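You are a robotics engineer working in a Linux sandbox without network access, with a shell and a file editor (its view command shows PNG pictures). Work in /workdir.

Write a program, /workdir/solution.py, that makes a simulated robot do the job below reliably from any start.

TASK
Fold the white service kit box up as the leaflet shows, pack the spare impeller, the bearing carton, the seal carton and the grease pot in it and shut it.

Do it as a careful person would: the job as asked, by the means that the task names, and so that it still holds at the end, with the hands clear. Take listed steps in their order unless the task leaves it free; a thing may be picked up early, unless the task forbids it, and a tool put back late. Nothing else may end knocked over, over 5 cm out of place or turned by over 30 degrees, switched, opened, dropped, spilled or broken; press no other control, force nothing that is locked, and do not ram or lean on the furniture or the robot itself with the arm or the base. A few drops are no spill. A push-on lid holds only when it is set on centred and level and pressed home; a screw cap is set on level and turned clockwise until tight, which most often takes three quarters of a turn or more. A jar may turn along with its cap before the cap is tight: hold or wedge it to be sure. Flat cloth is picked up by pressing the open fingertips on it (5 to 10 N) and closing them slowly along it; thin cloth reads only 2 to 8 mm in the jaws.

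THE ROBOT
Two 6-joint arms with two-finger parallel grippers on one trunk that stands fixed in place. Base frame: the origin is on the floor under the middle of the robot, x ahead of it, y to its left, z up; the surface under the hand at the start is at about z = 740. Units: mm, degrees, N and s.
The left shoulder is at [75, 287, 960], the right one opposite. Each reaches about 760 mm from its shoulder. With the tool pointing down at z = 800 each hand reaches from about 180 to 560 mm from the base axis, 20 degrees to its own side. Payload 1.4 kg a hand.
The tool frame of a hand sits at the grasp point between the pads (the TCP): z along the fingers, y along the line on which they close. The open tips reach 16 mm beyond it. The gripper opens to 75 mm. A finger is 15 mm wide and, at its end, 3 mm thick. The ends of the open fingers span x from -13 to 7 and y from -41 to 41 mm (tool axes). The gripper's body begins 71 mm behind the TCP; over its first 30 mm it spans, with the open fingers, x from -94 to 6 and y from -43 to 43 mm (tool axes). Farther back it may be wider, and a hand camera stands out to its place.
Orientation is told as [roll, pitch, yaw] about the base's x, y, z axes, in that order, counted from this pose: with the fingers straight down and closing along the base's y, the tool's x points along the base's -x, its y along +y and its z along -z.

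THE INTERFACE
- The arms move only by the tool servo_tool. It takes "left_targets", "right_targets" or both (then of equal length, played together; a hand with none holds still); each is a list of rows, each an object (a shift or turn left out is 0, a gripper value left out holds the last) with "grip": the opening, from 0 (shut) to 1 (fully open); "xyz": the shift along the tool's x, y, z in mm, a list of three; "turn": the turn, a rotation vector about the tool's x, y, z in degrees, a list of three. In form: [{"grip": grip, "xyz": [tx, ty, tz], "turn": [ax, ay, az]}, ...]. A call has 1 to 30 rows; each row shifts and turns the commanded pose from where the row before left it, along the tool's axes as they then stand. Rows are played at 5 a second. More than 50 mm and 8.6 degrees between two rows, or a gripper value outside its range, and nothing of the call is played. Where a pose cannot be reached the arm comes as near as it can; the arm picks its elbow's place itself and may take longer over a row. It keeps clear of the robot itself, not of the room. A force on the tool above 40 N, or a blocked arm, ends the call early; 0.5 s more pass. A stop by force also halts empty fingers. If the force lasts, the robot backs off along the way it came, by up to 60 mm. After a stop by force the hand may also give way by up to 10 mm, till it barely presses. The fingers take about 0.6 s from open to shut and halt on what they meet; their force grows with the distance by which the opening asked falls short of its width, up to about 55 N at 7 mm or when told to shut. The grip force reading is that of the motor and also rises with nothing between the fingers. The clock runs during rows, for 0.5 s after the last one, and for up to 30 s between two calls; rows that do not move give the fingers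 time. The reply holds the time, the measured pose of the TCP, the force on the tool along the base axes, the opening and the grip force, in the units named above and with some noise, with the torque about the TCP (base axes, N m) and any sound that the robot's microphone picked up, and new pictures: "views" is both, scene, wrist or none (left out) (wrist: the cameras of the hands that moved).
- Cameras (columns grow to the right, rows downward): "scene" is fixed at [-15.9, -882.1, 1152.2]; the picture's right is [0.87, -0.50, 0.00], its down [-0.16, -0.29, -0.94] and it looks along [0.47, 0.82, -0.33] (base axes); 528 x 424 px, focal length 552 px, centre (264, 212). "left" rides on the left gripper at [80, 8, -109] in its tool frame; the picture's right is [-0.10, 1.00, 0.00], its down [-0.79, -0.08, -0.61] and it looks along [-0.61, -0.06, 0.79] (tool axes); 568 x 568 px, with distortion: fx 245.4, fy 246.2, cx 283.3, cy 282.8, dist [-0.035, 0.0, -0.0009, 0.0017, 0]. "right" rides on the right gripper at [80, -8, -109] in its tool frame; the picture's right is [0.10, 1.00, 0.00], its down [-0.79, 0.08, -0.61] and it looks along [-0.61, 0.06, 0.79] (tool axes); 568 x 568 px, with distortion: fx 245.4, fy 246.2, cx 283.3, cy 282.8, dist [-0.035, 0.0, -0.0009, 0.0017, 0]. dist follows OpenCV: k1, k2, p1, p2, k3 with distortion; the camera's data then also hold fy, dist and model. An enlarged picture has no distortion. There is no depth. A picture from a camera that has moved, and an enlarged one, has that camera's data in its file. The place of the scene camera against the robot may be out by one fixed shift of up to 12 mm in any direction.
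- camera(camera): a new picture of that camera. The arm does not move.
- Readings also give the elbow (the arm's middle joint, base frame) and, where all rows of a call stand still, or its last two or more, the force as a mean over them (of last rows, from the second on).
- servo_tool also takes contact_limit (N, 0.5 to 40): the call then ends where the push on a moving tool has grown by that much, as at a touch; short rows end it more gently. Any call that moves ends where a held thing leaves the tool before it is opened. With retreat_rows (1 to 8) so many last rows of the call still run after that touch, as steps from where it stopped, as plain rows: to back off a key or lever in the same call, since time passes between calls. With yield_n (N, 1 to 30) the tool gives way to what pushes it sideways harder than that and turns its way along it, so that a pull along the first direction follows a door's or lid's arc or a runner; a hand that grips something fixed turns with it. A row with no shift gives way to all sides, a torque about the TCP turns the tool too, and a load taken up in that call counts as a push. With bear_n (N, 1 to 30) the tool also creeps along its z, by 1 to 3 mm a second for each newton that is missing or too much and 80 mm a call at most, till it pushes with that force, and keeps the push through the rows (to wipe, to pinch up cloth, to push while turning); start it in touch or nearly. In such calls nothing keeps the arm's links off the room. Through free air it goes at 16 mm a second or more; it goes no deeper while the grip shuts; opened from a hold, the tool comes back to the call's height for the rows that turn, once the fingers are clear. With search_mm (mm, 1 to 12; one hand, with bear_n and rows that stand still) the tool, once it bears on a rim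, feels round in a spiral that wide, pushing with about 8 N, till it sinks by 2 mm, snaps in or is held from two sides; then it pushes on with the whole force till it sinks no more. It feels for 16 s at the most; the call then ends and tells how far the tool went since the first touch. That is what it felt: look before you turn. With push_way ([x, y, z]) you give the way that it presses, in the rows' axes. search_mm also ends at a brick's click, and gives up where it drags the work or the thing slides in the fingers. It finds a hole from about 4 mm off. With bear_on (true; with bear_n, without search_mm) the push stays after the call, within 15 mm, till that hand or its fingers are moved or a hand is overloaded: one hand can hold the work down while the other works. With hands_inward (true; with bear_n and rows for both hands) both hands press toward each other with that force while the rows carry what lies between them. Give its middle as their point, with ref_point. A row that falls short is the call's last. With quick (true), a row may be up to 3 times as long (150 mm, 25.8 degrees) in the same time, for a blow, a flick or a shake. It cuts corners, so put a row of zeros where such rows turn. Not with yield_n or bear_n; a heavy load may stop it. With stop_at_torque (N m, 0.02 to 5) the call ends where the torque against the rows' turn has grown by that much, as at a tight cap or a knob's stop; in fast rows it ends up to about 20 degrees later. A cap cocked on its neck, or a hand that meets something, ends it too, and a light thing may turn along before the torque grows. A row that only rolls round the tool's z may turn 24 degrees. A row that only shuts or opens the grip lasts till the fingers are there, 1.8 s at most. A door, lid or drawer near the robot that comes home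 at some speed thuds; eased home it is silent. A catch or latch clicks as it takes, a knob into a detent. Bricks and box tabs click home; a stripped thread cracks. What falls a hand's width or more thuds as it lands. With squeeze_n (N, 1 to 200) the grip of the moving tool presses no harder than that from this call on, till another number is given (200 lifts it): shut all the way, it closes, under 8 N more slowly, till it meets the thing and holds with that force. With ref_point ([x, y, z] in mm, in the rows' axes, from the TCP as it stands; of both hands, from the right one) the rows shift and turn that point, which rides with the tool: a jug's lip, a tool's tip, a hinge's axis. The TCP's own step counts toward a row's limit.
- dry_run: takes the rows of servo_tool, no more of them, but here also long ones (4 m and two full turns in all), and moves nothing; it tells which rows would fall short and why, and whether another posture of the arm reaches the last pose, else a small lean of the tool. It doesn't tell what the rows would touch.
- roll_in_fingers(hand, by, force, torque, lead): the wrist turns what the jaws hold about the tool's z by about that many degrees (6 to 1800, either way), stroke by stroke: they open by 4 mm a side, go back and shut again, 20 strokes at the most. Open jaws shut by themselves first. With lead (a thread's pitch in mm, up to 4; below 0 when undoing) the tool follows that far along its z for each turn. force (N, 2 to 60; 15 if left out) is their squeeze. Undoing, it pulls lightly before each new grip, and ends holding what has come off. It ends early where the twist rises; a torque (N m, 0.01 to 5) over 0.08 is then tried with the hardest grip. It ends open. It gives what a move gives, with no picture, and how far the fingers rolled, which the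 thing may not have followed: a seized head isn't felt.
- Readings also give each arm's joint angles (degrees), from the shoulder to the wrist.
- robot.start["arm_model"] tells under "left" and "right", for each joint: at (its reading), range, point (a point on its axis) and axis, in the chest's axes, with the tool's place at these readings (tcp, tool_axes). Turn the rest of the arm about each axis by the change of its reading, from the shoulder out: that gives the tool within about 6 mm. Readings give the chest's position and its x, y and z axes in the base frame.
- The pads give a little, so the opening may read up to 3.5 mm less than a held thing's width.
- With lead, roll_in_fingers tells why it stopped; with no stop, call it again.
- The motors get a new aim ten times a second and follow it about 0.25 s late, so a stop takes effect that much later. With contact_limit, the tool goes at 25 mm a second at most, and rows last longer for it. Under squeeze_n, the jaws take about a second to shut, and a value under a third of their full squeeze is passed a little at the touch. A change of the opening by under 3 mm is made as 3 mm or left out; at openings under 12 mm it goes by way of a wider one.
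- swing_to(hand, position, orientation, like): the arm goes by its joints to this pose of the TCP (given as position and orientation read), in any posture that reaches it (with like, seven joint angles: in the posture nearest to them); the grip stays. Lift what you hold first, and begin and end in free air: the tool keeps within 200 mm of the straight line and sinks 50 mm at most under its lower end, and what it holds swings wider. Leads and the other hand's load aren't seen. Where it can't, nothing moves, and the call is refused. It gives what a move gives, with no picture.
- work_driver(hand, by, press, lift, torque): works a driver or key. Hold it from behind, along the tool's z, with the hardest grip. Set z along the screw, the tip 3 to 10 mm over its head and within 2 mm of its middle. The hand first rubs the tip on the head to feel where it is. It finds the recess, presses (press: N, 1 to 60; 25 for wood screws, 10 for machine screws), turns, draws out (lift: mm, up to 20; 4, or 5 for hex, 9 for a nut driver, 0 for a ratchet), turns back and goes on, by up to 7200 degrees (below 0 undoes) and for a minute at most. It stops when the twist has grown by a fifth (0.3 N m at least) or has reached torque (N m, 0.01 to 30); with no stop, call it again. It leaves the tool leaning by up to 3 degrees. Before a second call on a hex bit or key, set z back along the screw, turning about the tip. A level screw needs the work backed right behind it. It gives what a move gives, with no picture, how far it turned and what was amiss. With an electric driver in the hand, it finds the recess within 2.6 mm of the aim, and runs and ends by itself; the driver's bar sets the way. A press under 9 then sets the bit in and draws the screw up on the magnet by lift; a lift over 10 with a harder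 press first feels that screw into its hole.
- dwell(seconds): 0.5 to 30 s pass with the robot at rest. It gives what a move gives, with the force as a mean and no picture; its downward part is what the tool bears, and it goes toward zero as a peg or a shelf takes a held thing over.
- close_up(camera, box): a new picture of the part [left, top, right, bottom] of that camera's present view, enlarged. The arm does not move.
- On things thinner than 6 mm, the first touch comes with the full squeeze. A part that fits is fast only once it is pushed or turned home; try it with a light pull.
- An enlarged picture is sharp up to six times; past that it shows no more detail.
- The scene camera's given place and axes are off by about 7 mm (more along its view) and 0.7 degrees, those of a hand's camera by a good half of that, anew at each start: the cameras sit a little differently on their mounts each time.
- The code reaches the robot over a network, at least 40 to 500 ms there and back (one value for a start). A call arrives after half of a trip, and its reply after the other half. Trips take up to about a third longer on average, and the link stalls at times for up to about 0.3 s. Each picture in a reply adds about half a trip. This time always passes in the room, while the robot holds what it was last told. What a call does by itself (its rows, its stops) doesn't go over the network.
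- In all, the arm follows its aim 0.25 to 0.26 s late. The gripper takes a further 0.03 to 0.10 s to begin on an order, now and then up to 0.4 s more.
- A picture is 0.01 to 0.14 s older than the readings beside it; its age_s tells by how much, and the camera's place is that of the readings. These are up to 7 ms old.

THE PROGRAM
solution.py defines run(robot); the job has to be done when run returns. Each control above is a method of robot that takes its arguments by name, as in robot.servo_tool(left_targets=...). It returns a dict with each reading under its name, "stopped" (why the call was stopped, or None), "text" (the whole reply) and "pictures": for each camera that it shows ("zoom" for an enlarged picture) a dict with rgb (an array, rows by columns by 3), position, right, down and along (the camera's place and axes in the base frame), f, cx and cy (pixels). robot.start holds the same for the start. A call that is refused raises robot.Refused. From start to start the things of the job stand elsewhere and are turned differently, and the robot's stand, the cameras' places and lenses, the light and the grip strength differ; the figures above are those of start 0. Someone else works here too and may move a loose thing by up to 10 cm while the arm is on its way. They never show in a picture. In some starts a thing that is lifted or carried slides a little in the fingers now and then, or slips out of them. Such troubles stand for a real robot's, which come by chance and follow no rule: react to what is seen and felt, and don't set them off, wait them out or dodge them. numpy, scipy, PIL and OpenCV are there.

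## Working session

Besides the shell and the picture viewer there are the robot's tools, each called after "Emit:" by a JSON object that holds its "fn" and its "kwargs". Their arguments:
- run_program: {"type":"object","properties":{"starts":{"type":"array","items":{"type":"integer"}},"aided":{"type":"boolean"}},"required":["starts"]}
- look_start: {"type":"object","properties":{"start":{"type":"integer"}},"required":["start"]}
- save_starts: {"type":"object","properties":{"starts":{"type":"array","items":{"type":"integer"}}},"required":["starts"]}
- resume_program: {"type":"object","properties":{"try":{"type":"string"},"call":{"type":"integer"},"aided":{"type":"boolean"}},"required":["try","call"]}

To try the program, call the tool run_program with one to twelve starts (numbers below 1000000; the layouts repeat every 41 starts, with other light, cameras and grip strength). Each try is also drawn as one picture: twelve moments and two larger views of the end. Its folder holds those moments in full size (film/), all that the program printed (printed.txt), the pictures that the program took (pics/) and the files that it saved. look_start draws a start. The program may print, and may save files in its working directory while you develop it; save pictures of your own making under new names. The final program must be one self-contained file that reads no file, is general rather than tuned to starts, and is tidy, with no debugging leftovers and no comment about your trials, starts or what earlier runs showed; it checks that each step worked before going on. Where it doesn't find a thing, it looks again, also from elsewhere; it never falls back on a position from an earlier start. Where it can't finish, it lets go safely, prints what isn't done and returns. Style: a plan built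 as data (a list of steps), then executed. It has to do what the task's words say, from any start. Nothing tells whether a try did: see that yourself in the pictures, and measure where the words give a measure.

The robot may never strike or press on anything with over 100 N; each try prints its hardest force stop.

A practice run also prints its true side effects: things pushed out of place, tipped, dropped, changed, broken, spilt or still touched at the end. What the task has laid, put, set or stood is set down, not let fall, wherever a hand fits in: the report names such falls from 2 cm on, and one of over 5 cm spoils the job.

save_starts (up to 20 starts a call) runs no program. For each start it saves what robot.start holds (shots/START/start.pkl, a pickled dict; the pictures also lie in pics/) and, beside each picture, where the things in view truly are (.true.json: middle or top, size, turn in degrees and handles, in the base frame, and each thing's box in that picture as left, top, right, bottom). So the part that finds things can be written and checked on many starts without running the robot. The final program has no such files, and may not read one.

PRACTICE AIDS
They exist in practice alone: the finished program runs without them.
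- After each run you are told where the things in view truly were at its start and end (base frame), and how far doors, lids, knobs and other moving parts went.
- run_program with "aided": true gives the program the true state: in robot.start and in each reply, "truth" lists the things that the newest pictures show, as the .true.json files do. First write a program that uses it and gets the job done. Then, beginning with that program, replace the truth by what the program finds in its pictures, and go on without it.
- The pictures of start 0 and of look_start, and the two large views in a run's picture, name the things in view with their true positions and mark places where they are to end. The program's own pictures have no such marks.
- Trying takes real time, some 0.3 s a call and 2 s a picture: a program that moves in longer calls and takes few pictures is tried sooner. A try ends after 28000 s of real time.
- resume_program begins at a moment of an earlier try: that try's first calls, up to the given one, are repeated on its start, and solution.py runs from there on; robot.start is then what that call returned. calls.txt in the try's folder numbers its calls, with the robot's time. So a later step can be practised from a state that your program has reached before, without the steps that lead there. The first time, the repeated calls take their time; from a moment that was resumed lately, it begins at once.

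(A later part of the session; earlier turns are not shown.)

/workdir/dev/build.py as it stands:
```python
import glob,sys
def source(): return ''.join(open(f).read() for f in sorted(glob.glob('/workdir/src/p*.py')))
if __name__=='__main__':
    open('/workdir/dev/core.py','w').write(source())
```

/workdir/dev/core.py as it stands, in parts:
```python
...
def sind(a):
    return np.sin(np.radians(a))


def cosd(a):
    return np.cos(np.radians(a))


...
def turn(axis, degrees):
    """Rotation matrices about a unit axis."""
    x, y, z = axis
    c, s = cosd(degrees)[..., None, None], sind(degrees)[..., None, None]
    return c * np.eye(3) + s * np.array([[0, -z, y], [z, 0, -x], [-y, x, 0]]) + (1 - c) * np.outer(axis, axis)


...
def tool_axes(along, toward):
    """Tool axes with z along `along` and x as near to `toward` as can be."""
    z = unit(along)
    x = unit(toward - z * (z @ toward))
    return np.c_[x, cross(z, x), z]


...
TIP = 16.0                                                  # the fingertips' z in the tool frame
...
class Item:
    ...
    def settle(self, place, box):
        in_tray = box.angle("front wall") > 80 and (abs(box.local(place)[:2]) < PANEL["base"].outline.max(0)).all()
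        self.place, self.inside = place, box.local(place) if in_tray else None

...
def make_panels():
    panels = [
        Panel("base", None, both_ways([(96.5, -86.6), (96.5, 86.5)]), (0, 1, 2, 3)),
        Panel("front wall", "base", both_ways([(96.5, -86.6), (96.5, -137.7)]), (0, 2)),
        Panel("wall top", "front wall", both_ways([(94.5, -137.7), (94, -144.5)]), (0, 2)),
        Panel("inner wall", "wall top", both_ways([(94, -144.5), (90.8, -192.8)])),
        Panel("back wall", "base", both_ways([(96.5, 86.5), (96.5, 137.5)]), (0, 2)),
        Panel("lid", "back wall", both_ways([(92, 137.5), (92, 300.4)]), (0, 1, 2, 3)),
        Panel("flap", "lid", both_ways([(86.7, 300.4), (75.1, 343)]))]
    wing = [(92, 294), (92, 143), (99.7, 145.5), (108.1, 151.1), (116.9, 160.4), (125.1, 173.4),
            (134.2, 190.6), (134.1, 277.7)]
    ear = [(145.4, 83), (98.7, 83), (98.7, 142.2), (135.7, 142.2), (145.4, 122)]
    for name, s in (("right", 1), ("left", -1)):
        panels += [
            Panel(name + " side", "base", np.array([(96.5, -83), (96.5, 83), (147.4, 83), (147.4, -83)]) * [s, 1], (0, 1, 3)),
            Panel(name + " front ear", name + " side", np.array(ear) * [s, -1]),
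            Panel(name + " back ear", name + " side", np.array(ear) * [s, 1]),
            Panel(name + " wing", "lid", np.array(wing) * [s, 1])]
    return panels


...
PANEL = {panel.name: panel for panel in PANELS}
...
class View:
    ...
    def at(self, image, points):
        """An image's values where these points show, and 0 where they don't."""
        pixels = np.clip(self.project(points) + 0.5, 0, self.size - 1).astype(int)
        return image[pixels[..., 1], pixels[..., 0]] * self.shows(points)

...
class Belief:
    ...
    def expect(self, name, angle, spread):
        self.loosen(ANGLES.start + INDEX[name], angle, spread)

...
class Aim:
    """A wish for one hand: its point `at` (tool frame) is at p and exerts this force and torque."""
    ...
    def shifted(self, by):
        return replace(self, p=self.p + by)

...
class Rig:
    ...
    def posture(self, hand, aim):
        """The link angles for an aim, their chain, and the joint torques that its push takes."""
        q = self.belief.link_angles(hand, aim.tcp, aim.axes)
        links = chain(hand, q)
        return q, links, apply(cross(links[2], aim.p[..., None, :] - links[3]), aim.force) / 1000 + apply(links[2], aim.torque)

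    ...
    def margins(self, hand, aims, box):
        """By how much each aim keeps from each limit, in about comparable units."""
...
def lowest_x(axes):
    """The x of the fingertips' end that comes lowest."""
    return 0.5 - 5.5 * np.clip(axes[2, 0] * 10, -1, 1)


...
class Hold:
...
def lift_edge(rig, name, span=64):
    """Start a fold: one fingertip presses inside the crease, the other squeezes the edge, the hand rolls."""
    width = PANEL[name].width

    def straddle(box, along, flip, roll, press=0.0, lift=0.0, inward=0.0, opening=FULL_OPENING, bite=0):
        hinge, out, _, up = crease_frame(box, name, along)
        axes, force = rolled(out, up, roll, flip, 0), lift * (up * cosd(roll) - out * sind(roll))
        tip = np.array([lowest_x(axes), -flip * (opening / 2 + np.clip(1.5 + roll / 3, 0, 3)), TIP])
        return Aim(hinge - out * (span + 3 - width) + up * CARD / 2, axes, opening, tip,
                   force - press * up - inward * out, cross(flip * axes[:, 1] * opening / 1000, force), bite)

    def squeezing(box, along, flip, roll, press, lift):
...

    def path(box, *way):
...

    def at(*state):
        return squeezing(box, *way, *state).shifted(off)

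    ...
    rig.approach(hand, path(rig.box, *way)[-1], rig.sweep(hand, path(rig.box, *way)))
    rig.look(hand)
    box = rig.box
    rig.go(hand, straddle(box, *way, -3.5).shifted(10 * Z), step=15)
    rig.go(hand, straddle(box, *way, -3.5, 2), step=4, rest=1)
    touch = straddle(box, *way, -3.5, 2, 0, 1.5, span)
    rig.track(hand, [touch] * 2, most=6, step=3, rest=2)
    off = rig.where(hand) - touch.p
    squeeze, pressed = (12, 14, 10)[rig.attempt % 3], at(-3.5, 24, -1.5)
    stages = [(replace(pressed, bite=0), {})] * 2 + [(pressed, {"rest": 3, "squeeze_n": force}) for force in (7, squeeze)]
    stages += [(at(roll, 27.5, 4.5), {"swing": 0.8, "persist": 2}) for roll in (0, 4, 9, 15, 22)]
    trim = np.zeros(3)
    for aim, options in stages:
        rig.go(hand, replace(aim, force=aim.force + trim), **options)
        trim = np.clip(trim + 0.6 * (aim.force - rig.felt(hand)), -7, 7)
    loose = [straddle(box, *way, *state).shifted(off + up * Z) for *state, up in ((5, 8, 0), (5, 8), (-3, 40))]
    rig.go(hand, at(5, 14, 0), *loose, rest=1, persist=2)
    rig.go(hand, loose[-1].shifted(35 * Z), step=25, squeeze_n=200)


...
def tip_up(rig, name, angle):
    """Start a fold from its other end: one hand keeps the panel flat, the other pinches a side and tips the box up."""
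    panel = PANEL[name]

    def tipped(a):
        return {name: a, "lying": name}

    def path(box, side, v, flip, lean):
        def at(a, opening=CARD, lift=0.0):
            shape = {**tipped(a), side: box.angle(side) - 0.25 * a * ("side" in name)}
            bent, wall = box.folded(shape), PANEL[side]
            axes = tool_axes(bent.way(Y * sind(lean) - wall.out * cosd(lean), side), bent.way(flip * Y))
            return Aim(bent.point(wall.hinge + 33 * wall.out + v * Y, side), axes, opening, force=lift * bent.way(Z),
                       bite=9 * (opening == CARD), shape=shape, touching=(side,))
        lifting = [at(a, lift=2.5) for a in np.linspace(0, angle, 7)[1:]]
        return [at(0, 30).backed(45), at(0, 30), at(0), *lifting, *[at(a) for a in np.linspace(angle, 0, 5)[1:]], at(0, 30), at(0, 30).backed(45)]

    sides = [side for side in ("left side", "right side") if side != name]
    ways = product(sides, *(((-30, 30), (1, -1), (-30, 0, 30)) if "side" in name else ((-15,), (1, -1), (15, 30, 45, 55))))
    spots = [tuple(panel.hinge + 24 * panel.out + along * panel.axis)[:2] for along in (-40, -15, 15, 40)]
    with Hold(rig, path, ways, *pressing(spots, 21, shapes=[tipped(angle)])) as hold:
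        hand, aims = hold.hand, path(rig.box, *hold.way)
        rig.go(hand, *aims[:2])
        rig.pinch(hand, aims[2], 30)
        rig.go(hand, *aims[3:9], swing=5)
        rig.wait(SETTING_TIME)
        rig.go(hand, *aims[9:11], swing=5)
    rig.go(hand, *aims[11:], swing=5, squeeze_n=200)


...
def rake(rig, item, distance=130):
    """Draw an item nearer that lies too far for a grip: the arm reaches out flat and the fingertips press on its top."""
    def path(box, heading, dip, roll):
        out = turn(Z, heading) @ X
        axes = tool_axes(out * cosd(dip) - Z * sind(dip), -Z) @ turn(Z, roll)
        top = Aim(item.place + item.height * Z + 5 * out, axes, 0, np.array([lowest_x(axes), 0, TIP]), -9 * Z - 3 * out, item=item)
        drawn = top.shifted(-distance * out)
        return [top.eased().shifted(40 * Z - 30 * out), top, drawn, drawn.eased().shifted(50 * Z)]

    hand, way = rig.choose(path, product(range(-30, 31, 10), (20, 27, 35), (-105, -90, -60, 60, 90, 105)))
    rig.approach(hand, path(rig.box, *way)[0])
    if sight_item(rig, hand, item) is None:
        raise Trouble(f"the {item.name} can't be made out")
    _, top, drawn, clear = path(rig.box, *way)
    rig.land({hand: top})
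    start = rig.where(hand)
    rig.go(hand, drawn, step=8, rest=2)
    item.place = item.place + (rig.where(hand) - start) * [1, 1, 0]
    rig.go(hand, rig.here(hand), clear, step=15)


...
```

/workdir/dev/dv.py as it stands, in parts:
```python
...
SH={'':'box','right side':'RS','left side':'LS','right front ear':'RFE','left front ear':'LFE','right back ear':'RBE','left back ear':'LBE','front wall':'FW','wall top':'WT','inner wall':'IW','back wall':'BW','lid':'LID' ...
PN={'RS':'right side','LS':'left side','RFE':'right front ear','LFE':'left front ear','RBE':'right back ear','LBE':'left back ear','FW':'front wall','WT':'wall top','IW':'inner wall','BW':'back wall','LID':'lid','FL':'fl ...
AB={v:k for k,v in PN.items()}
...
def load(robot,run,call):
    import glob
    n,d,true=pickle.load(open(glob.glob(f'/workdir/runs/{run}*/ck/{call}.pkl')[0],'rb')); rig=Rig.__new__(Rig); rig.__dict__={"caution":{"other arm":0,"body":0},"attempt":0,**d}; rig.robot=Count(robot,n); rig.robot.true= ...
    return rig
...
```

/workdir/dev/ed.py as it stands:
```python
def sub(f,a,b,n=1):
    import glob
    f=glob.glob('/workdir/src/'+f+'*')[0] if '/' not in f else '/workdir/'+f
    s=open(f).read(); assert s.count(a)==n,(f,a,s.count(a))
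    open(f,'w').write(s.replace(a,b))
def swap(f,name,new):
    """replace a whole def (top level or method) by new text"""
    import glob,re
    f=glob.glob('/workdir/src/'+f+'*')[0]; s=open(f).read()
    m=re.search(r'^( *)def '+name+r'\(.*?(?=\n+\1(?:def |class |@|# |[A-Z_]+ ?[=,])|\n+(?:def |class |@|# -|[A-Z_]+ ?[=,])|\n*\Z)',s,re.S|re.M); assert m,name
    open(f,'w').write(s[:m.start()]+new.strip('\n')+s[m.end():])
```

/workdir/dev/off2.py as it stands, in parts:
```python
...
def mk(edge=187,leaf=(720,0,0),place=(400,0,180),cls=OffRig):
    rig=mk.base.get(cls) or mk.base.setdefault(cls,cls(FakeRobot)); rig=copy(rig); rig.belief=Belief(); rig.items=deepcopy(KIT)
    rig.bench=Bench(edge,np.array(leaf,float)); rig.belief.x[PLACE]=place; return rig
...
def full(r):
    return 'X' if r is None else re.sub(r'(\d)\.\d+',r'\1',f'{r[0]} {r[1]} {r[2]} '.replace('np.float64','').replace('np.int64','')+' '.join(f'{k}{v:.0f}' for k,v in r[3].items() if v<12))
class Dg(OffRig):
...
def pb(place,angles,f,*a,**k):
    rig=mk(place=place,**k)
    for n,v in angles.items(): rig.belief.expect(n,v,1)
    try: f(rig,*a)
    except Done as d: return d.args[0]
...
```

```bash
cd /workdir; export OMP_NUM_THREADS=1; cat > dev/t21.py <<'EOF'
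from off2 import *
for x in (384,396,408,420,440,460): print(x,*[full(pb((x,35,yaw),{},lift_edge,'right side',edge=187)) for yaw in (180,)])
rig=mk(place=(382,20,184),cls=Dg,leaf=(780,160,-8)); it=rig.items[2]; it.place=np.array([783,-175,740.])
for n,v in {'front wall':90,'back wall':48,'lid':42,'right side':90,'left side':90,'wall top':81,'inner wall':98,'right wing':88,'left wing':88}.items(): rig.belief.expect(n,v,1)
try: rake(rig,it)
except Done as d: print(str(d.args[0]).replace('np.float64',''))
EOF
python3 dev/t21.py
```

```text
384 -3 right ((-49), 1) load0 lag2
396 -3 right ((-49), 1) load-0 lag1
408 -4 left ((0), -1) load-2 lag2
420 -4 left ((0), -1) load-2 lag1
440 X
460 X
[(-59, 'l', (-20, 35, 60), {'joints': (-12, 0), 'load': (-2, 1), 'lag': (-57, 1), 'card': (-51, 1), 'things': (-20, 1)}), (-34, 'r', (30, 35, 60), {'joints': (-12, 0), 'lag': (-34, 1)})]
```

```bash
cd /workdir/dev; cat > e25.py <<'EOF'
from ed import *
sub('p4','''    def squeezing(box, along, flip, roll, press, lift):
        return straddle(box, along, flip, roll, press, lift, 0.37 * (press - lift), span - roll / 6, 26)

    def path(box, *way):
        return [squeezing(box, *way, 22, 27, 4), squeezing(box, *way, -3, 24, 0), straddle(box, *way, -3).shifted(35 * Z)]
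''','''    def squeezing(box, along, flip, roll, press, lift, inward):
        return straddle(box, along, flip, roll, press, lift, inward, span - roll / 6, 26)

    def path(box, *way):
        return [*[squeezing(box, *way, *state) for state in (*rolling[::-1], pressing_down)], straddle(box, *way, -3).shifted(35 * Z)]
''')
sub('p4','''    width = PANEL[name].width

    def straddle(box, along, flip, roll, press''','''    width = PANEL[name].width
    pressing_down, rolling = (-3.5, 23, -1.5, 8), [(0, 27, 4.5, 8), (4, 27, 4.5, 8), (9, 27, 4.5, 7.5), (15, 26, 4.5, 6), (22, 24, 4.5, 4)]

    def straddle(box, along, flip, roll, press''')
sub('p4','at(-3.5, 24, -1.5)','at(*pressing_down)')
sub('p4','''[(at(roll, 27.5, 4.5), {"swing": 0.8, "persist": 2}) for roll in (0, 4, 9, 15, 22)]''','''[(at(*state), {"swing": 0.8, "persist": 2}) for state in rolling]''')
sub('p4','at(5, 14, 0)','at(5, 14, 0, 4)')
EOF
PYTHONPATH=. python3 e25.py; cd ..; python3 dev/build.py; export OMP_NUM_THREADS=1; cat > dev/t21.py <<'EOF'
from off2 import *
for p in ((384,35,180),(396,-35,187),(420,35,180),(440,35,180),(461,35,180),(360,140,159)): print(p,str(full(pb(p,{},lift_edge,'right side',edge=187))))
def probe(x,y):
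  rig=mk(place=(382,20,184),leaf=(780,160,-8)); it=rig.items[2]; it.place=np.array([x,y,740.]); out=[]
  for heading,dip,roll,f in product(range(-20,41,10),(10,15,20,27,35),range(-135,136,15),(6,)):
    o=turn(Z,heading)@X; axes=tool_axes(o*cosd(dip)-Z*sind(dip),-Z)@turn(Z,roll)
    top=Aim(it.place+it.height*Z-4*o,axes,0,np.array([lowest_x(axes),0,TIP]),-f*Z-f/3*o,item=it)
    m=rig.margins('right',[top,top.shifted(-110*o)],rig.box); m.pop('card'); m.pop('things'); out.append((round(min(v.min() for v in m.values()),1),heading,dip,roll,{k:round(v.min()) for k,v in m.items() if v.min()<10}))
  for o in sorted(out,key=lambda o:-o[0])[:6]: print(str(o).replace('np.float64',''))
probe(783,-175)
EOF
python3 dev/t21.py
```

```text
(384, 35, 180) 8 left ((0), -1) load12
(396, -35, 187) 8 left ((49), -1) 
(420, 35, 180) 8 left ((49), -1) load10
(440, 35, 180) 7 left ((49), -1) load10
(461, 35, 180) 6 left ((49), -1) load10
(360, 140, 159) 6 left ((49), 1) load9
((-11.0), -10, 20, -90, {'joints': -11, 'lag': -11, 'table': -8})
((-12.2), -20, 20, -90, {'joints': -12, 'lag': -6, 'table': -8})
((-12.2), -20, 20, -75, {'joints': -12, 'lag': -6, 'table': 1})
((-12.2), -20, 20, -60, {'joints': -12, 'lag': -7})
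((-12.2), -20, 27, -90, {'joints': -12, 'lag': -7})
((-12.2), -20, 27, -75, {'joints': -12, 'lag': -7})
```

```bash
cd /workdir; export OMP_NUM_THREADS=1; cat > dev/t21.py <<'EOF'
from off2 import *
def probe(x,y,f,dx):
  rig=mk(place=(382,20,184),leaf=(780,160,-8)); it=rig.items[2]; it.place=np.array([x,y,740.]); out=[]
  for heading,dip,roll in product(range(-20,41,10),(8,12,15,20,27,35),range(-135,136,15)):
    o=turn(Z,heading)@X; axes=tool_axes(o*cosd(dip)-Z*sind(dip),-Z)@turn(Z,roll)
    top=Aim(it.place+it.height*Z+dx*o,axes,0,np.array([lowest_x(axes),0,TIP]),-f*Z-f/3*o,item=it)
    m=rig.margins('right',[top,top.shifted(-110*o)],rig.box); m.pop('card'); m.pop('things'); out.append((round(min(v.min() for v in m.values()),1),heading,dip,roll,{k:round(v.min()) for k,v in m.items() if v.min()<10},rig.posture('right',top)[0].round().tolist()))
  for o in sorted(out,key=lambda o:-o[0])[:4]: print(f,dx,str(o).replace('np.float64',''))
probe(783,-175,3,-4); probe(783,-175,3,-12); probe(783,-175,0.1,-12)
EOF
python3 dev/t21.py; grep -o '"seal[^}]*}' shots/17/pics/*scene*.true.json | head -3; python3 - <<'EOF'
import json,glob
for f in glob.glob('/workdir/shots/17/pics/*.true.json')[:3]:
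    d=json.load(open(f))
    for t in (d if isinstance(d,list) else d['things']):
        if 'seal' in t['name'] and 'goal' not in t['name']: print(f[-20:],t)
EOF
```

```text
3 -4 ((10.1), 0, 27, -90, {}, [17.0, 87.0, 39.0, -8.0, 105.0, -82.0])
3 -4 ((10.1), 20, 27, 90, {}, [3.0, 87.0, 39.0, -8.0, 75.0, 82.0])
3 -4 ((9.9), 20, 20, 60, {'lag': 10}, [3.0, 86.0, 42.0, -18.0, 74.0, 54.0])
3 -4 ((9.8), 0, 20, -60, {'lag': 10}, [17.0, 86.0, 43.0, -18.0, 106.0, -54.0])
3 -12 ((10.8), 20, 27, 75, {}, [2.0, 85.0, 41.0, -8.0, 74.0, 67.0])
3 -12 ((10.7), 0, 27, -75, {}, [17.0, 85.0, 42.0, -8.0, 105.0, -67.0])
3 -12 ((10.7), 20, 27, 60, {}, [3.0, 85.0, 39.0, -6.0, 75.0, 52.0])
3 -12 ((10.7), 20, 27, 90, {}, [2.0, 84.0, 45.0, -12.0, 74.0, 82.0])
0.1 -12 ((28.5), 20, 27, -60, {}, [11.0, 77.0, 55.0, -15.0, 82.0, -64.0])
0.1 -12 ((28.4), 0, 27, 60, {}, [8.0, 78.0, 54.0, -15.0, 97.0, 64.0])
0.1 -12 ((28.1), -10, 27, 60, {}, [11.0, 77.0, 54.0, -13.0, 109.0, 70.0])
0.1 -12 ((27.9), 30, 27, -60, {}, [8.0, 78.0, 54.0, -13.0, 71.0, -70.0])
"seal carton", "centre": [783.0, -175.0, 749.0], "size": [42.0, 42.0, 19.0], "yaw": -128.0, "tilt": 0, "foot_top_z": [740.0, 759.0], "box": [133, 174, 156, 188]}
/000_scene.true.json {'name': 'seal carton', 'centre': [783.0, -175.0, 749.0], 'size': [42.0, 42.0, 19.0], 'yaw': -128.0, 'tilt': 0, 'foot_top_z': [740.0, 759.0], 'box': [133, 174, 156, 188]}
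/000_right.true.json {'name': 'seal carton', 'centre': [783.0, -175.0, 749.0], 'size': [42.0, 42.0, 19.0], 'yaw': -128.0, 'tilt': 0, 'foot_top_z': [740.0, 759.0]}
s/000_left.true.json {'name': 'seal carton', 'centre': [783.0, -175.0, 749.0], 'size': [42.0, 42.0, 19.0], 'yaw': -128.0, 'tilt': 0, 'foot_top_z': [740.0, 759.0]}
```

```bash
cd /workdir/dev; cat > e26.py <<'EOF'
from ed import *
sub('p5','item.height * Z + 5 * out, axes, 0, np.array([lowest_x(axes), 0, TIP]), -9 * Z - 3 * out','item.height * Z + 5 * out, axes, 0, np.array([lowest_x(axes), 0, TIP]), -3.5 * Z - 1.2 * out')
sub('p5','(-105, -90, -60, 60, 90, 105)','(-90, -75, -60, 60, 75, 90)')
EOF
PYTHONPATH=. python3 e26.py; cd ..; python3 dev/build.py; export OMP_NUM_THREADS=1; python3 dev/fake.py '[17]' & python3 dev/fake.py '[13]'; wait; cp -r src dev/src_ctx11a
```

```text
== 17 e288 L780,160,-8 @495,155,165 |0 s:gre d412,23,181 |2 c364,30,187 |15 c382,20,184 |16 s:imp |18 s:sea FAILED sim1289 cpu51
== 13 e288 L756,60,-4 @442,-117,173 |0 d418,50,181 |2 c364,30,187 |15 c382,20,184 |17 s:bea |19 s:gre sim1390 cpu52
```

Emit:
{"fn": "run_program", "kwargs": {"starts": [1,4,9,13,17,19,27,32,35,20,12,30], "aided": true}}

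```text
start 1: the program ran to its end; ended at 2045 s after 902 calls; force stops 0; side effects: none; picture: runs/081_start1/film.png
truly, at the start (base frame, mm): white service kit box middle [303.0, 37.0, 741.0], turned 160.0 degrees; spare impeller middle [312.0, 327.0, 749.0], turned 17.0 degrees; white service kit box inside top [302.0, 35.0, 743.0], turned 160.0 degrees; bearing carton middle [402.0, 371.0, 748.0], turned 163.0 degrees; seal carton middle [394.0, -254.0, 749.0], turned -134.0 degrees; grease pot middle [491.0, -368.0, 749.0], turned -115.0 degrees; white service kit box inner wall middle [360.0, 196.0, 741.0], turned to -0.0 degrees (shut 90.0, open 0.0); white service kit box wall top middle [351.0, 170.0, 741.0], turned to -0.0 degrees (shut 90.0, open 0.0); white service kit box left back ear middle [380.0, -110.0, 741.0], turned to 0.0 degrees (shut 90.0, open 0.0); white service kit box front wall middle [341.0, 143.0, 741.0], turned to -0.0 degrees (shut 90.0, open 0.0); white service kit box back wall middle [265.0, -69.0, 741.0], turned to -0.0 degrees (shut 90.0, open 0.0); white service kit box left lid wing middle [333.0, -210.0, 741.0], turned to 0.0 degrees (shut 90.0, open 0.0); white service kit box lid middle [229.0, -169.0, 741.0], turned to 0.0 degrees (shut 90.0, open 0.0); white service kit box left front ear middle [456.0, 101.0, 741.0], turned to -0.0 degrees (shut 90.0, open 0.0); white service kit box right front ear middle [226.0, 184.0, 741.0], turned to -0.0 degrees (shut 90.0, open 0.0); white service kit box left side middle [418.0, -5.0, 741.0], turned to 0.0 degrees (shut 90.0, open 0.0)
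truly, at the end (base frame, mm): white service kit box middle [402.0, 34.0, 741.0], turned -175.0 degrees; spare impeller middle [436.0, 73.0, 752.0], turned -9.0 degrees; white service kit box inside top [402.0, 32.0, 743.0], turned -175.0 degrees; bearing carton middle [351.0, 66.0, 751.0], turned -85.0 degrees; seal carton middle [357.0, 1.0, 752.0], turned -85.0 degrees; grease pot middle [446.0, 1.0, 752.0], turned -19.0 degrees; white service kit box wall top middle [395.0, 117.0, 793.0], turned to 83.3 degrees (shut 90.0, open 0.0); white service kit box front wall middle [394.0, 120.0, 767.0], turned to 89.5 degrees (shut 90.0, open 0.0); white service kit box inner wall middle [395.0, 113.0, 768.0], turned to 95.9 degrees (shut 90.0, open 0.0); white service kit box lid flap middle [395.0, 109.0, 766.0], turned to 85.5 degrees (shut 90.0, open 0.0); white service kit box right back ear middle [341.0, -55.0, 767.0], turned to 89.6 degrees (shut 90.0, open 0.0); white service kit box back wall middle [409.0, -53.0, 767.0], turned to 87.6 degrees (shut 90.0, open 0.0); white service kit box right side middle [305.0, 26.0, 767.0], turned to 89.6 degrees (shut 90.0, open 0.0); white service kit box lid middle [402.0, 27.0, 790.0], turned to 94.2 degrees (shut 90.0, open 0.0); white service kit box right lid wing middle [310.0, 21.0, 770.0], turned to 87.9 degrees (shut 90.0, open 0.0); white service kit box left back ear middle [477.0, -43.0, 767.0], turned to 89.6 degrees (shut 90.0, open 0.0)
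truly, parts that move: white service kit box inner wall turns from 90 (shut) to 0 (open) degrees: -0 at the start, -0 to 113.5 on the way, 95.9 at the end; white service kit box wall top turns from 90 (shut) to 0 (open) degrees: -0 at the start, -0.1 to 97.5 on the way, 83.3 at the end; white service kit box left back ear turns from 90 (shut) to 0 (open) degrees: 0 at the start, -24.9 to 153.8 on the way, 89.6 at the end; white service kit box front wall turns from 90 (shut) to 0 (open) degrees: -0 at the start, -0.1 to 90.7 on the way, 89.5 at the end; white service kit box back wall turns from 90 (shut) to 0 (open) degrees: -0 at the start, -0.2 to 90.5 on the way, 87.6 at the end; white service kit box left lid wing turns from 90 (shut) to 0 (open) degrees: 0 at the start, 0 to 151.2 on the way, 87.9 at the end; white service kit box lid turns from 90 (shut) to 0 (open) degrees: 0 at the start, -1 to 94.2 on the way, 94.2 at the end; white service kit box left front ear turns from 90 (shut) to 0 (open) degrees: -0 at the start, -25 to 154 on the way, 89.6 at the end

start 4: the program ran to its end; ended at 1537 s after 744 calls; force stops 0; side effects: none; picture: runs/081_start4/film.png
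truly, at the start (base frame, mm): white service kit box middle [507.0, 15.0, 741.0], turned -21.0 degrees; spare impeller middle [630.0, 474.0, 749.0], turned -54.0 degrees; white service kit box inside top [508.0, 17.0, 743.0], turned -21.0 degrees; bearing carton middle [444.0, 457.0, 748.0], turned -119.0 degrees; seal carton middle [395.0, -246.0, 749.0], turned 52.0 degrees; grease pot middle [479.0, -410.0, 749.0], turned 37.0 degrees; white service kit box left front ear middle [353.0, -46.0, 741.0], turned to -0.0 degrees (shut 90.0, open 0.0); white service kit box left back ear middle [433.0, 163.0, 741.0], turned to 0.0 degrees (shut 90.0, open 0.0); white service kit box inner wall middle [447.0, -143.0, 741.0], turned to -0.0 degrees (shut 90.0, open 0.0); white service kit box wall top middle [457.0, -117.0, 741.0], turned to -0.0 degrees (shut 90.0, open 0.0); white service kit box front wall middle [467.0, -90.0, 741.0], turned to -0.0 degrees (shut 90.0, open 0.0); white service kit box left lid wing middle [482.0, 263.0, 741.0], turned to 0.0 degrees (shut 90.0, open 0.0); white service kit box left side middle [393.0, 59.0, 741.0], turned to 0.0 degrees (shut 90.0, open 0.0); white service kit box back wall middle [547.0, 120.0, 741.0], turned to -0.0 degrees (shut 90.0, open 0.0); white service kit box lid middle [586.0, 220.0, 741.0], turned to 0.0 degrees (shut 90.0, open 0.0); white service kit box right front ear middle [581.0, -133.0, 741.0], turned to -0.0 degrees (shut 90.0, open 0.0)
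truly, at the end (base frame, mm): white service kit box middle [405.0, -49.0, 741.0], turned -7.0 degrees; white service kit box wall top middle [395.0, -132.0, 793.0], turned to 78.7 degrees (shut 90.0, open 0.0); white service kit box front wall middle [395.0, -135.0, 767.0], turned to 89.6 degrees (shut 90.0, open 0.0); white service kit box inner wall middle [395.0, -128.0, 769.0], turned to 100.4 degrees (shut 90.0, open 0.0); white service kit box left back ear middle [348.0, 42.0, 767.0], turned to 89.4 degrees (shut 90.0, open 0.0); white service kit box lid middle [406.0, -42.0, 790.0], turned to 94.1 degrees (shut 90.0, open 0.0); white service kit box left side middle [309.0, -37.0, 767.0], turned to 89.6 degrees (shut 90.0, open 0.0); white service kit box left lid wing middle [314.0, -33.0, 770.0], turned to 87.9 degrees (shut 90.0, open 0.0); white service kit box back wall middle [416.0, 38.0, 767.0], turned to 87.6 degrees (shut 90.0, open 0.0); white service kit box right lid wing middle [498.0, -56.0, 770.0], turned to 88.0 degrees (shut 90.0, open 0.0); white service kit box right side middle [501.0, -61.0, 767.0], turned to 89.8 degrees (shut 90.0, open 0.0)
truly, parts that move: white service kit box left front ear turns from 90 (shut) to 0 (open) degrees: -0 at the start, -19.9 to 155.4 on the way, 89.6 at the end; white service kit box left back ear turns from 90 (shut) to 0 (open) degrees: 0 at the start, -19.9 to 155 on the way, 89.4 at the end; white service kit box inner wall turns from 90 (shut) to 0 (open) degrees: -0 at the start, -1 to 113.1 on the way, 100.4 at the end; white service kit box wall top turns from 90 (shut) to 0 (open) degrees: -0 at the start, -1.4 to 97.2 on the way, 78.7 at the end; white service kit box front wall turns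 from 90 (shut) to 0 (open) degrees: -0 at the start, -0.1 to 91.7 on the way, 89.6 at the end; white service kit box left lid wing turns from 90 (shut) to 0 (open) degrees: 0 at the start, 0 to 150.5 on the way, 87.9 at the end; white service kit box left side turns from 90 (shut) to 0 (open) degrees: 0 at the start, -0.1 to 143.4 on the way, 89.6 at the end; white service kit box back wall turns from 90 (shut) to 0 (open) degrees: -0 at the start, -0.3 to 90.5 on the way, 87.6 at the end

start 9: the program ran to its end; ended at 1205 s after 537 calls; force stops 0; side effects: none; picture: runs/081_start9/film.png
truly, at the start (base frame, mm): white service kit box middle [279.0, 80.0, 741.0], turned 161.0 degrees; spare impeller middle [522.0, 451.0, 749.0], turned 126.0 degrees; white service kit box inside top [279.0, 78.0, 743.0], turned 161.0 degrees; bearing carton middle [294.0, 429.0, 748.0], turned 76.0 degrees; seal carton middle [505.0, -390.0, 749.0], turned -115.0 degrees; grease pot middle [458.0, -271.0, 749.0], turned -111.0 degrees; white service kit box wall top middle [326.0, 213.0, 741.0], turned to -0.0 degrees (shut 90.0, open 0.0); white service kit box inner wall middle [335.0, 240.0, 741.0], turned to -0.0 degrees (shut 90.0, open 0.0); white service kit box front wall middle [316.0, 186.0, 741.0], turned to -0.0 degrees (shut 90.0, open 0.0); white service kit box left front ear middle [431.0, 146.0, 741.0], turned to -0.0 degrees (shut 90.0, open 0.0); white service kit box left side middle [394.0, 40.0, 741.0], turned to 0.0 degrees (shut 90.0, open 0.0); white service kit box back wall middle [242.0, -26.0, 741.0], turned to -0.0 degrees (shut 90.0, open 0.0); white service kit box right front ear middle [201.0, 226.0, 741.0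], turned to -0.0 degrees (shut 90.0, open 0.0); white service kit box lid middle [207.0, -127.0, 741.0], turned to -0.0 degrees (shut 90.0, open 0.0); white service kit box left back ear middle [358.0, -66.0, 741.0], turned to 0.0 degrees (shut 90.0, open 0.0); white service kit box left lid wing middle [311.0, -167.0, 741.0], turned to 0.0 degrees (shut 90.0, open 0.0)
truly, at the end (base frame, mm): white service kit box middle [395.0, -88.0, 741.0], turned 134.0 degrees; spare impeller middle [522.0, 451.0, 749.0], turned 126.0 degrees; white service kit box inside top [393.0, -90.0, 743.0], turned 134.0 degrees; bearing carton middle [294.0, 429.0, 748.0], turned 76.0 degrees; grease pot middle [358.0, -443.0, 749.0], turned 69.0 degrees; white service kit box lid flap middle [310.0, -170.0, 963.0], turned to -1.2 degrees (shut 90.0, open 0.0); white service kit box left lid wing middle [386.0, -251.0, 864.0], turned to 0.7 degrees (shut 90.0, open 0.0); white service kit box lid middle [309.0, -171.0, 861.0], turned to 43.5 degrees (shut 90.0, open 0.0); white service kit box right lid wing middle [231.0, -90.0, 864.0], turned to 0.6 degrees (shut 90.0, open 0.0); white service kit box left back ear middle [381.0, -195.0, 767.0], turned to 89.1 degrees (shut 90.0, open 0.0); white service kit box back wall middle [320.0, -160.0, 760.0], turned to 47.7 degrees (shut 90.0, open 0.0); white service kit box right back ear middle [288.0, -97.0, 767.0], turned to 90.0 degrees (shut 90.0, open 0.0); white service kit box left side middle [461.0, -158.0, 767.0], turned to 89.9 degrees (shut 90.0, open 0.0); white service kit box right side middle [328.0, -19.0, 767.0], turned to 90.4 degrees (shut 90.0, open 0.0); white service kit box wall top middle [455.0, -31.0, 793.0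], turned to 79.3 degrees (shut 90.0, open 0.0); white service kit box front wall middle [457.0, -28.0, 767.0], turned to 89.6 degrees (shut 90.0, open 0.0)
truly, parts that move: white service kit box wall top turns from 90 (shut) to 0 (open) degrees: -0 at the start, -0.1 to 97.4 on the way, 79.3 at the end; white service kit box inner wall turns from 90 (shut) to 0 (open) degrees: -0 at the start, -0 to 112.9 on the way, 99.8 at the end; white service kit box front wall turns from 90 (shut) to 0 (open) degrees: -0 at the start, -0.1 to 92.1 on the way, 89.6 at the end; white service kit box left front ear turns from 90 (shut) to 0 (open) degrees: -0 at the start, -21 to 154.5 on the way, 89.6 at the end; white service kit box left side turns from 90 (shut) to 0 (open) degrees: 0 at the start, -0.1 to 144.2 on the way, 89.9 at the end; white service kit box back wall turns from 90 (shut) to 0 (open) degrees: -0 at the start, -1.6 to 90.5 on the way, 47.7 at the end; white service kit box right front ear turns from 90 (shut) to 0 (open) degrees: -0 at the start, -14.2 to 154.9 on the way, 89.6 at the end; white service kit box lid turns from 90 (shut) to 0 (open) degrees: -0 at the start, -0.7 to 78 on the way, 43.5 at the end

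start 13: the program ran to its end; ended at 1585 s after 692 calls; force stops 0; side effects: none; picture: runs/081_start13/film.png
truly, at the start (base frame, mm): white service kit box middle [442.0, -117.0, 741.0], turned 173.0 degrees; spare impeller middle [489.0, 325.0, 749.0], turned -179.0 degrees; white service kit box inside top [442.0, -118.0, 743.0], turned 173.0 degrees; bearing carton middle [645.0, 295.0, 748.0], turned -127.0 degrees; seal carton middle [534.0, -567.0, 749.0], turned 35.0 degrees; grease pot middle [685.0, -310.0, 749.0], turned -161.0 degrees; white service kit box right front ear middle [334.0, 9.0, 741.0], turned to -0.0 degrees (shut 90.0, open 0.0); white service kit box inner wall middle [461.0, 52.0, 741.0], turned to -0.0 degrees (shut 90.0, open 0.0); white service kit box wall top middle [458.0, 24.0, 741.0], turned to -0.0 degrees (shut 90.0, open 0.0); white service kit box right back ear middle [308.0, -213.0, 741.0], turned to 0.0 degrees (shut 90.0, open 0.0); white service kit box front wall middle [455.0, -5.0, 741.0], turned to -0.0 degrees (shut 90.0, open 0.0); white service kit box right lid wing middle [305.0, -325.0, 741.0], turned to 0.0 degrees (shut 90.0, open 0.0); white service kit box back wall middle [429.0, -228.0, 741.0], turned to -0.0 degrees (shut 90.0, open 0.0); white service kit box right side middle [320.0, -102.0, 741.0], turned to 0.0 degrees (shut 90.0, open 0.0); white service kit box lid middle [416.0, -334.0, 741.0], turned to 0.0 degrees (shut 90.0, open 0.0); white service kit box lid flap middle [404.0, -436.0, 741.0], turned to 0.0 degrees (shut 90.0, open 0.0)
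truly, at the end (base frame, mm): white service kit box middle [385.0, 41.0, 741.0], turned -170.0 degrees; white service kit box wall top middle [370.0, 123.0, 793.0], turned to 79.3 degrees (shut 90.0, open 0.0); white service kit box front wall middle [370.0, 126.0, 767.0], turned to 89.5 degrees (shut 90.0, open 0.0); white service kit box inner wall middle [371.0, 119.0, 769.0], turned to 99.7 degrees (shut 90.0, open 0.0); white service kit box lid flap middle [372.0, 115.0, 768.0], turned to 86.3 degrees (shut 90.0, open 0.0); white service kit box right back ear middle [333.0, -53.0, 767.0], turned to 89.6 degrees (shut 90.0, open 0.0); white service kit box lid middle [386.0, 34.0, 791.0], turned to 93.4 degrees (shut 90.0, open 0.0); white service kit box right side middle [290.0, 24.0, 767.0], turned to 89.4 degrees (shut 90.0, open 0.0); white service kit box right lid wing middle [295.0, 20.0, 771.0], turned to 87.9 degrees (shut 90.0, open 0.0); white service kit box back wall middle [401.0, -45.0, 767.0], turned to 87.6 degrees (shut 90.0, open 0.0); white service kit box left side middle [480.0, 58.0, 767.0], turned to 89.8 degrees (shut 90.0, open 0.0)
truly, parts that move: white service kit box right front ear turns from 90 (shut) to 0 (open) degrees: -0 at the start, -22.7 to 154.9 on the way, 89.6 at the end; white service kit box inner wall turns from 90 (shut) to 0 (open) degrees: -0 at the start, -0 to 113.1 on the way, 99.7 at the end; white service kit box wall top turns from 90 (shut) to 0 (open) degrees: -0 at the start, -0.1 to 97.4 on the way, 79.3 at the end; white service kit box right back ear turns from 90 (shut) to 0 (open) degrees: 0 at the start, -22.7 to 155.4 on the way, 89.6 at the end; white service kit box front wall turns from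 90 (shut) to 0 (open) degrees: -0 at the start, -0.1 to 91.1 on the way, 89.5 at the end; white service kit box right lid wing turns from 90 (shut) to 0 (open) degrees: 0 at the start, 0 to 149.3 on the way, 87.9 at the end; white service kit box back wall turns from 90 (shut) to 0 (open) degrees: -0 at the start, -1.2 to 90.5 on the way, 87.6 at the end; white service kit box right side turns from 90 (shut) to 0 (open) degrees: 0 at the start, 0 to 144.4 on the way, 89.4 at the end

start 17: the program ran to its end; ended at 1485 s after 700 calls; force stops 0; side effects: none; picture: runs/081_start17/film.png
truly, at the start (base frame, mm): white service kit box middle [495.0, 155.0, 741.0], turned 165.0 degrees; spare impeller middle [669.0, 476.0, 749.0], turned -169.0 degrees; white service kit box inside top [495.0, 154.0, 743.0], turned 165.0 degrees; bearing carton middle [459.0, 466.0, 748.0], turned 136.0 degrees; seal carton middle [783.0, -175.0, 749.0], turned -128.0 degrees; grease pot middle [405.0, -334.0, 749.0], turned 105.0 degrees; white service kit box right lid wing middle [329.0, -30.0, 741.0], turned to 0.0 degrees (shut 90.0, open 0.0); white service kit box lid flap middle [411.0, -155.0, 741.0], turned to 0.0 degrees (shut 90.0, open 0.0); white service kit box lid middle [438.0, -56.0, 741.0], turned to 0.0 degrees (shut 90.0, open 0.0); white service kit box right back ear middle [348.0, 79.0, 741.0], turned to 0.0 degrees (shut 90.0, open 0.0); white service kit box back wall middle [466.0, 47.0, 741.0], turned to -0.0 degrees (shut 90.0, open 0.0); white service kit box right side middle [377.0, 187.0, 741.0], turned to 0.0 degrees (shut 90.0, open 0.0); white service kit box right front ear middle [407.0, 296.0, 741.0], turned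 to -0.0 degrees (shut 90.0, open 0.0); white service kit box left lid wing middle [545.0, -89.0, 741.0], turned to 0.0 degrees (shut 90.0, open 0.0); white service kit box left back ear middle [584.0, 16.0, 741.0], turned to 0.0 degrees (shut 90.0, open 0.0); white service kit box front wall middle [524.0, 264.0, 741.0], turned to -0.0 degrees (shut 90.0, open 0.0)
truly, at the end (base frame, mm): white service kit box middle [388.0, 38.0, 741.0], turned -168.0 degrees; spare impeller middle [420.0, 80.0, 752.0], turned 56.0 degrees; white service kit box inside top [388.0, 36.0, 743.0], turned -168.0 degrees; bearing carton middle [332.0, 67.0, 751.0], turned 12.0 degrees; seal carton middle [342.0, 3.0, 752.0], turned -80.0 degrees; white service kit box wall top middle [371.0, 120.0, 793.0], turned to 81.9 degrees (shut 90.0, open 0.0); white service kit box front wall middle [370.0, 123.0, 767.0], turned to 89.5 degrees (shut 90.0, open 0.0); white service kit box inner wall middle [372.0, 116.0, 768.0], turned to 97.2 degrees (shut 90.0, open 0.0); white service kit box lid flap middle [373.0, 111.0, 766.0], turned to 85.6 degrees (shut 90.0, open 0.0); white service kit box right back ear middle [338.0, -58.0, 767.0], turned to 89.5 degrees (shut 90.0, open 0.0); white service kit box lid middle [389.0, 31.0, 790.0], turned to 94.2 degrees (shut 90.0, open 0.0); white service kit box back wall middle [406.0, -48.0, 767.0], turned to 87.6 degrees (shut 90.0, open 0.0); white service kit box right side middle [293.0, 18.0, 767.0], turned to 89.6 degrees (shut 90.0, open 0.0); white service kit box right lid wing middle [298.0, 15.0, 770.0], turned to 87.9 degrees (shut 90.0, open 0.0); white service kit box left side middle [483.0, 57.0, 767.0], turned to 89.7 degrees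 (shut 90.0, open 0.0); white service kit box left lid wing middle [480.0, 52.0, 770.0], turned to 88.0 degrees (shut 90.0, open 0.0)
truly, parts that move: white service kit box right lid wing turns from 90 (shut) to 0 (open) degrees: 0 at the start, 0 to 149.7 on the way, 87.9 at the end; white service kit box lid flap turns from 90 (shut) to 0 (open) degrees: 0 at the start, -14.4 to 98.1 on the way, 85.6 at the end; white service kit box lid turns from 90 (shut) to 0 (open) degrees: 0 at the start, -0.6 to 94.2 on the way, 94.2 at the end; white service kit box right back ear turns from 90 (shut) to 0 (open) degrees: 0 at the start, -19.2 to 154.4 on the way, 89.5 at the end; white service kit box back wall turns from 90 (shut) to 0 (open) degrees: -0 at the start, -0.7 to 90.5 on the way, 87.6 at the end; white service kit box right side turns from 90 (shut) to 0 (open) degrees: 0 at the start, 0 to 143.2 on the way, 89.6 at the end; white service kit box right front ear turns from 90 (shut) to 0 (open) degrees: -0 at the start, -19.2 to 154.3 on the way, 89.9 at the end; white service kit box left lid wing turns from 90 (shut) to 0 (open) degrees: 0 at the start, 0 to 150.9 on the way, 88 at the end

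start 19: the program ran to its end; ended at 1488 s after 724 calls; force stops 0; side effects: none; picture: runs/081_start19/film.png
truly, at the start (base frame, mm): white service kit box middle [507.0, 74.0, 741.0], turned -171.0 degrees; spare impeller middle [546.0, 373.0, 749.0], turned -80.0 degrees; white service kit box inside top [507.0, 73.0, 743.0], turned -171.0 degrees; bearing carton middle [683.0, 306.0, 748.0], turned 131.0 degrees; seal carton middle [603.0, -396.0, 749.0], turned 13.0 degrees; grease pot middle [607.0, -314.0, 749.0], turned 91.0 degrees; white service kit box inner wall middle [481.0, 242.0, 741.0], turned to -0.0 degrees (shut 90.0, open 0.0); white service kit box lid flap middle [557.0, -244.0, 741.0], turned to 0.0 degrees (shut 90.0, open 0.0); white service kit box right lid wing middle [432.0, -163.0, 741.0], turned to 0.0 degrees (shut 90.0, open 0.0); white service kit box wall top middle [485.0, 214.0, 741.0], turned to -0.0 degrees (shut 90.0, open 0.0); white service kit box right front ear middle [369.0, 166.0, 741.0], turned to -0.0 degrees (shut 90.0, open 0.0); white service kit box front wall middle [490.0, 185.0, 741.0], turned to -0.0 degrees (shut 90.0, open 0.0)
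truly, at the end (base frame, mm): white service kit box middle [401.0, 53.0, 741.0], turned -169.0 degrees; white service kit box wall top middle [386.0, 135.0, 793.0], turned to 77.3 degrees (shut 90.0, open 0.0); white service kit box front wall middle [385.0, 138.0, 767.0], turned to 89.6 degrees (shut 90.0, open 0.0); white service kit box inner wall middle [387.0, 131.0, 769.0], turned to 101.7 degrees (shut 90.0, open 0.0); white service kit box lid flap middle [387.0, 127.0, 767.0], turned to 85.8 degrees (shut 90.0, open 0.0); white service kit box right back ear middle [350.0, -42.0, 767.0], turned to 89.7 degrees (shut 90.0, open 0.0); white service kit box lid middle [403.0, 46.0, 790.0], turned to 94.0 degrees (shut 90.0, open 0.0); white service kit box right side middle [306.0, 35.0, 767.0], turned to 89.5 degrees (shut 90.0, open 0.0); white service kit box right lid wing middle [311.0, 31.0, 770.0], turned to 87.9 degrees (shut 90.0, open 0.0); white service kit box back wall middle [417.0, -34.0, 767.0], turned to 87.6 degrees (shut 90.0, open 0.0); white service kit box left side middle [496.0, 70.0, 767.0], turned to 89.5 degrees (shut 90.0, open 0.0)
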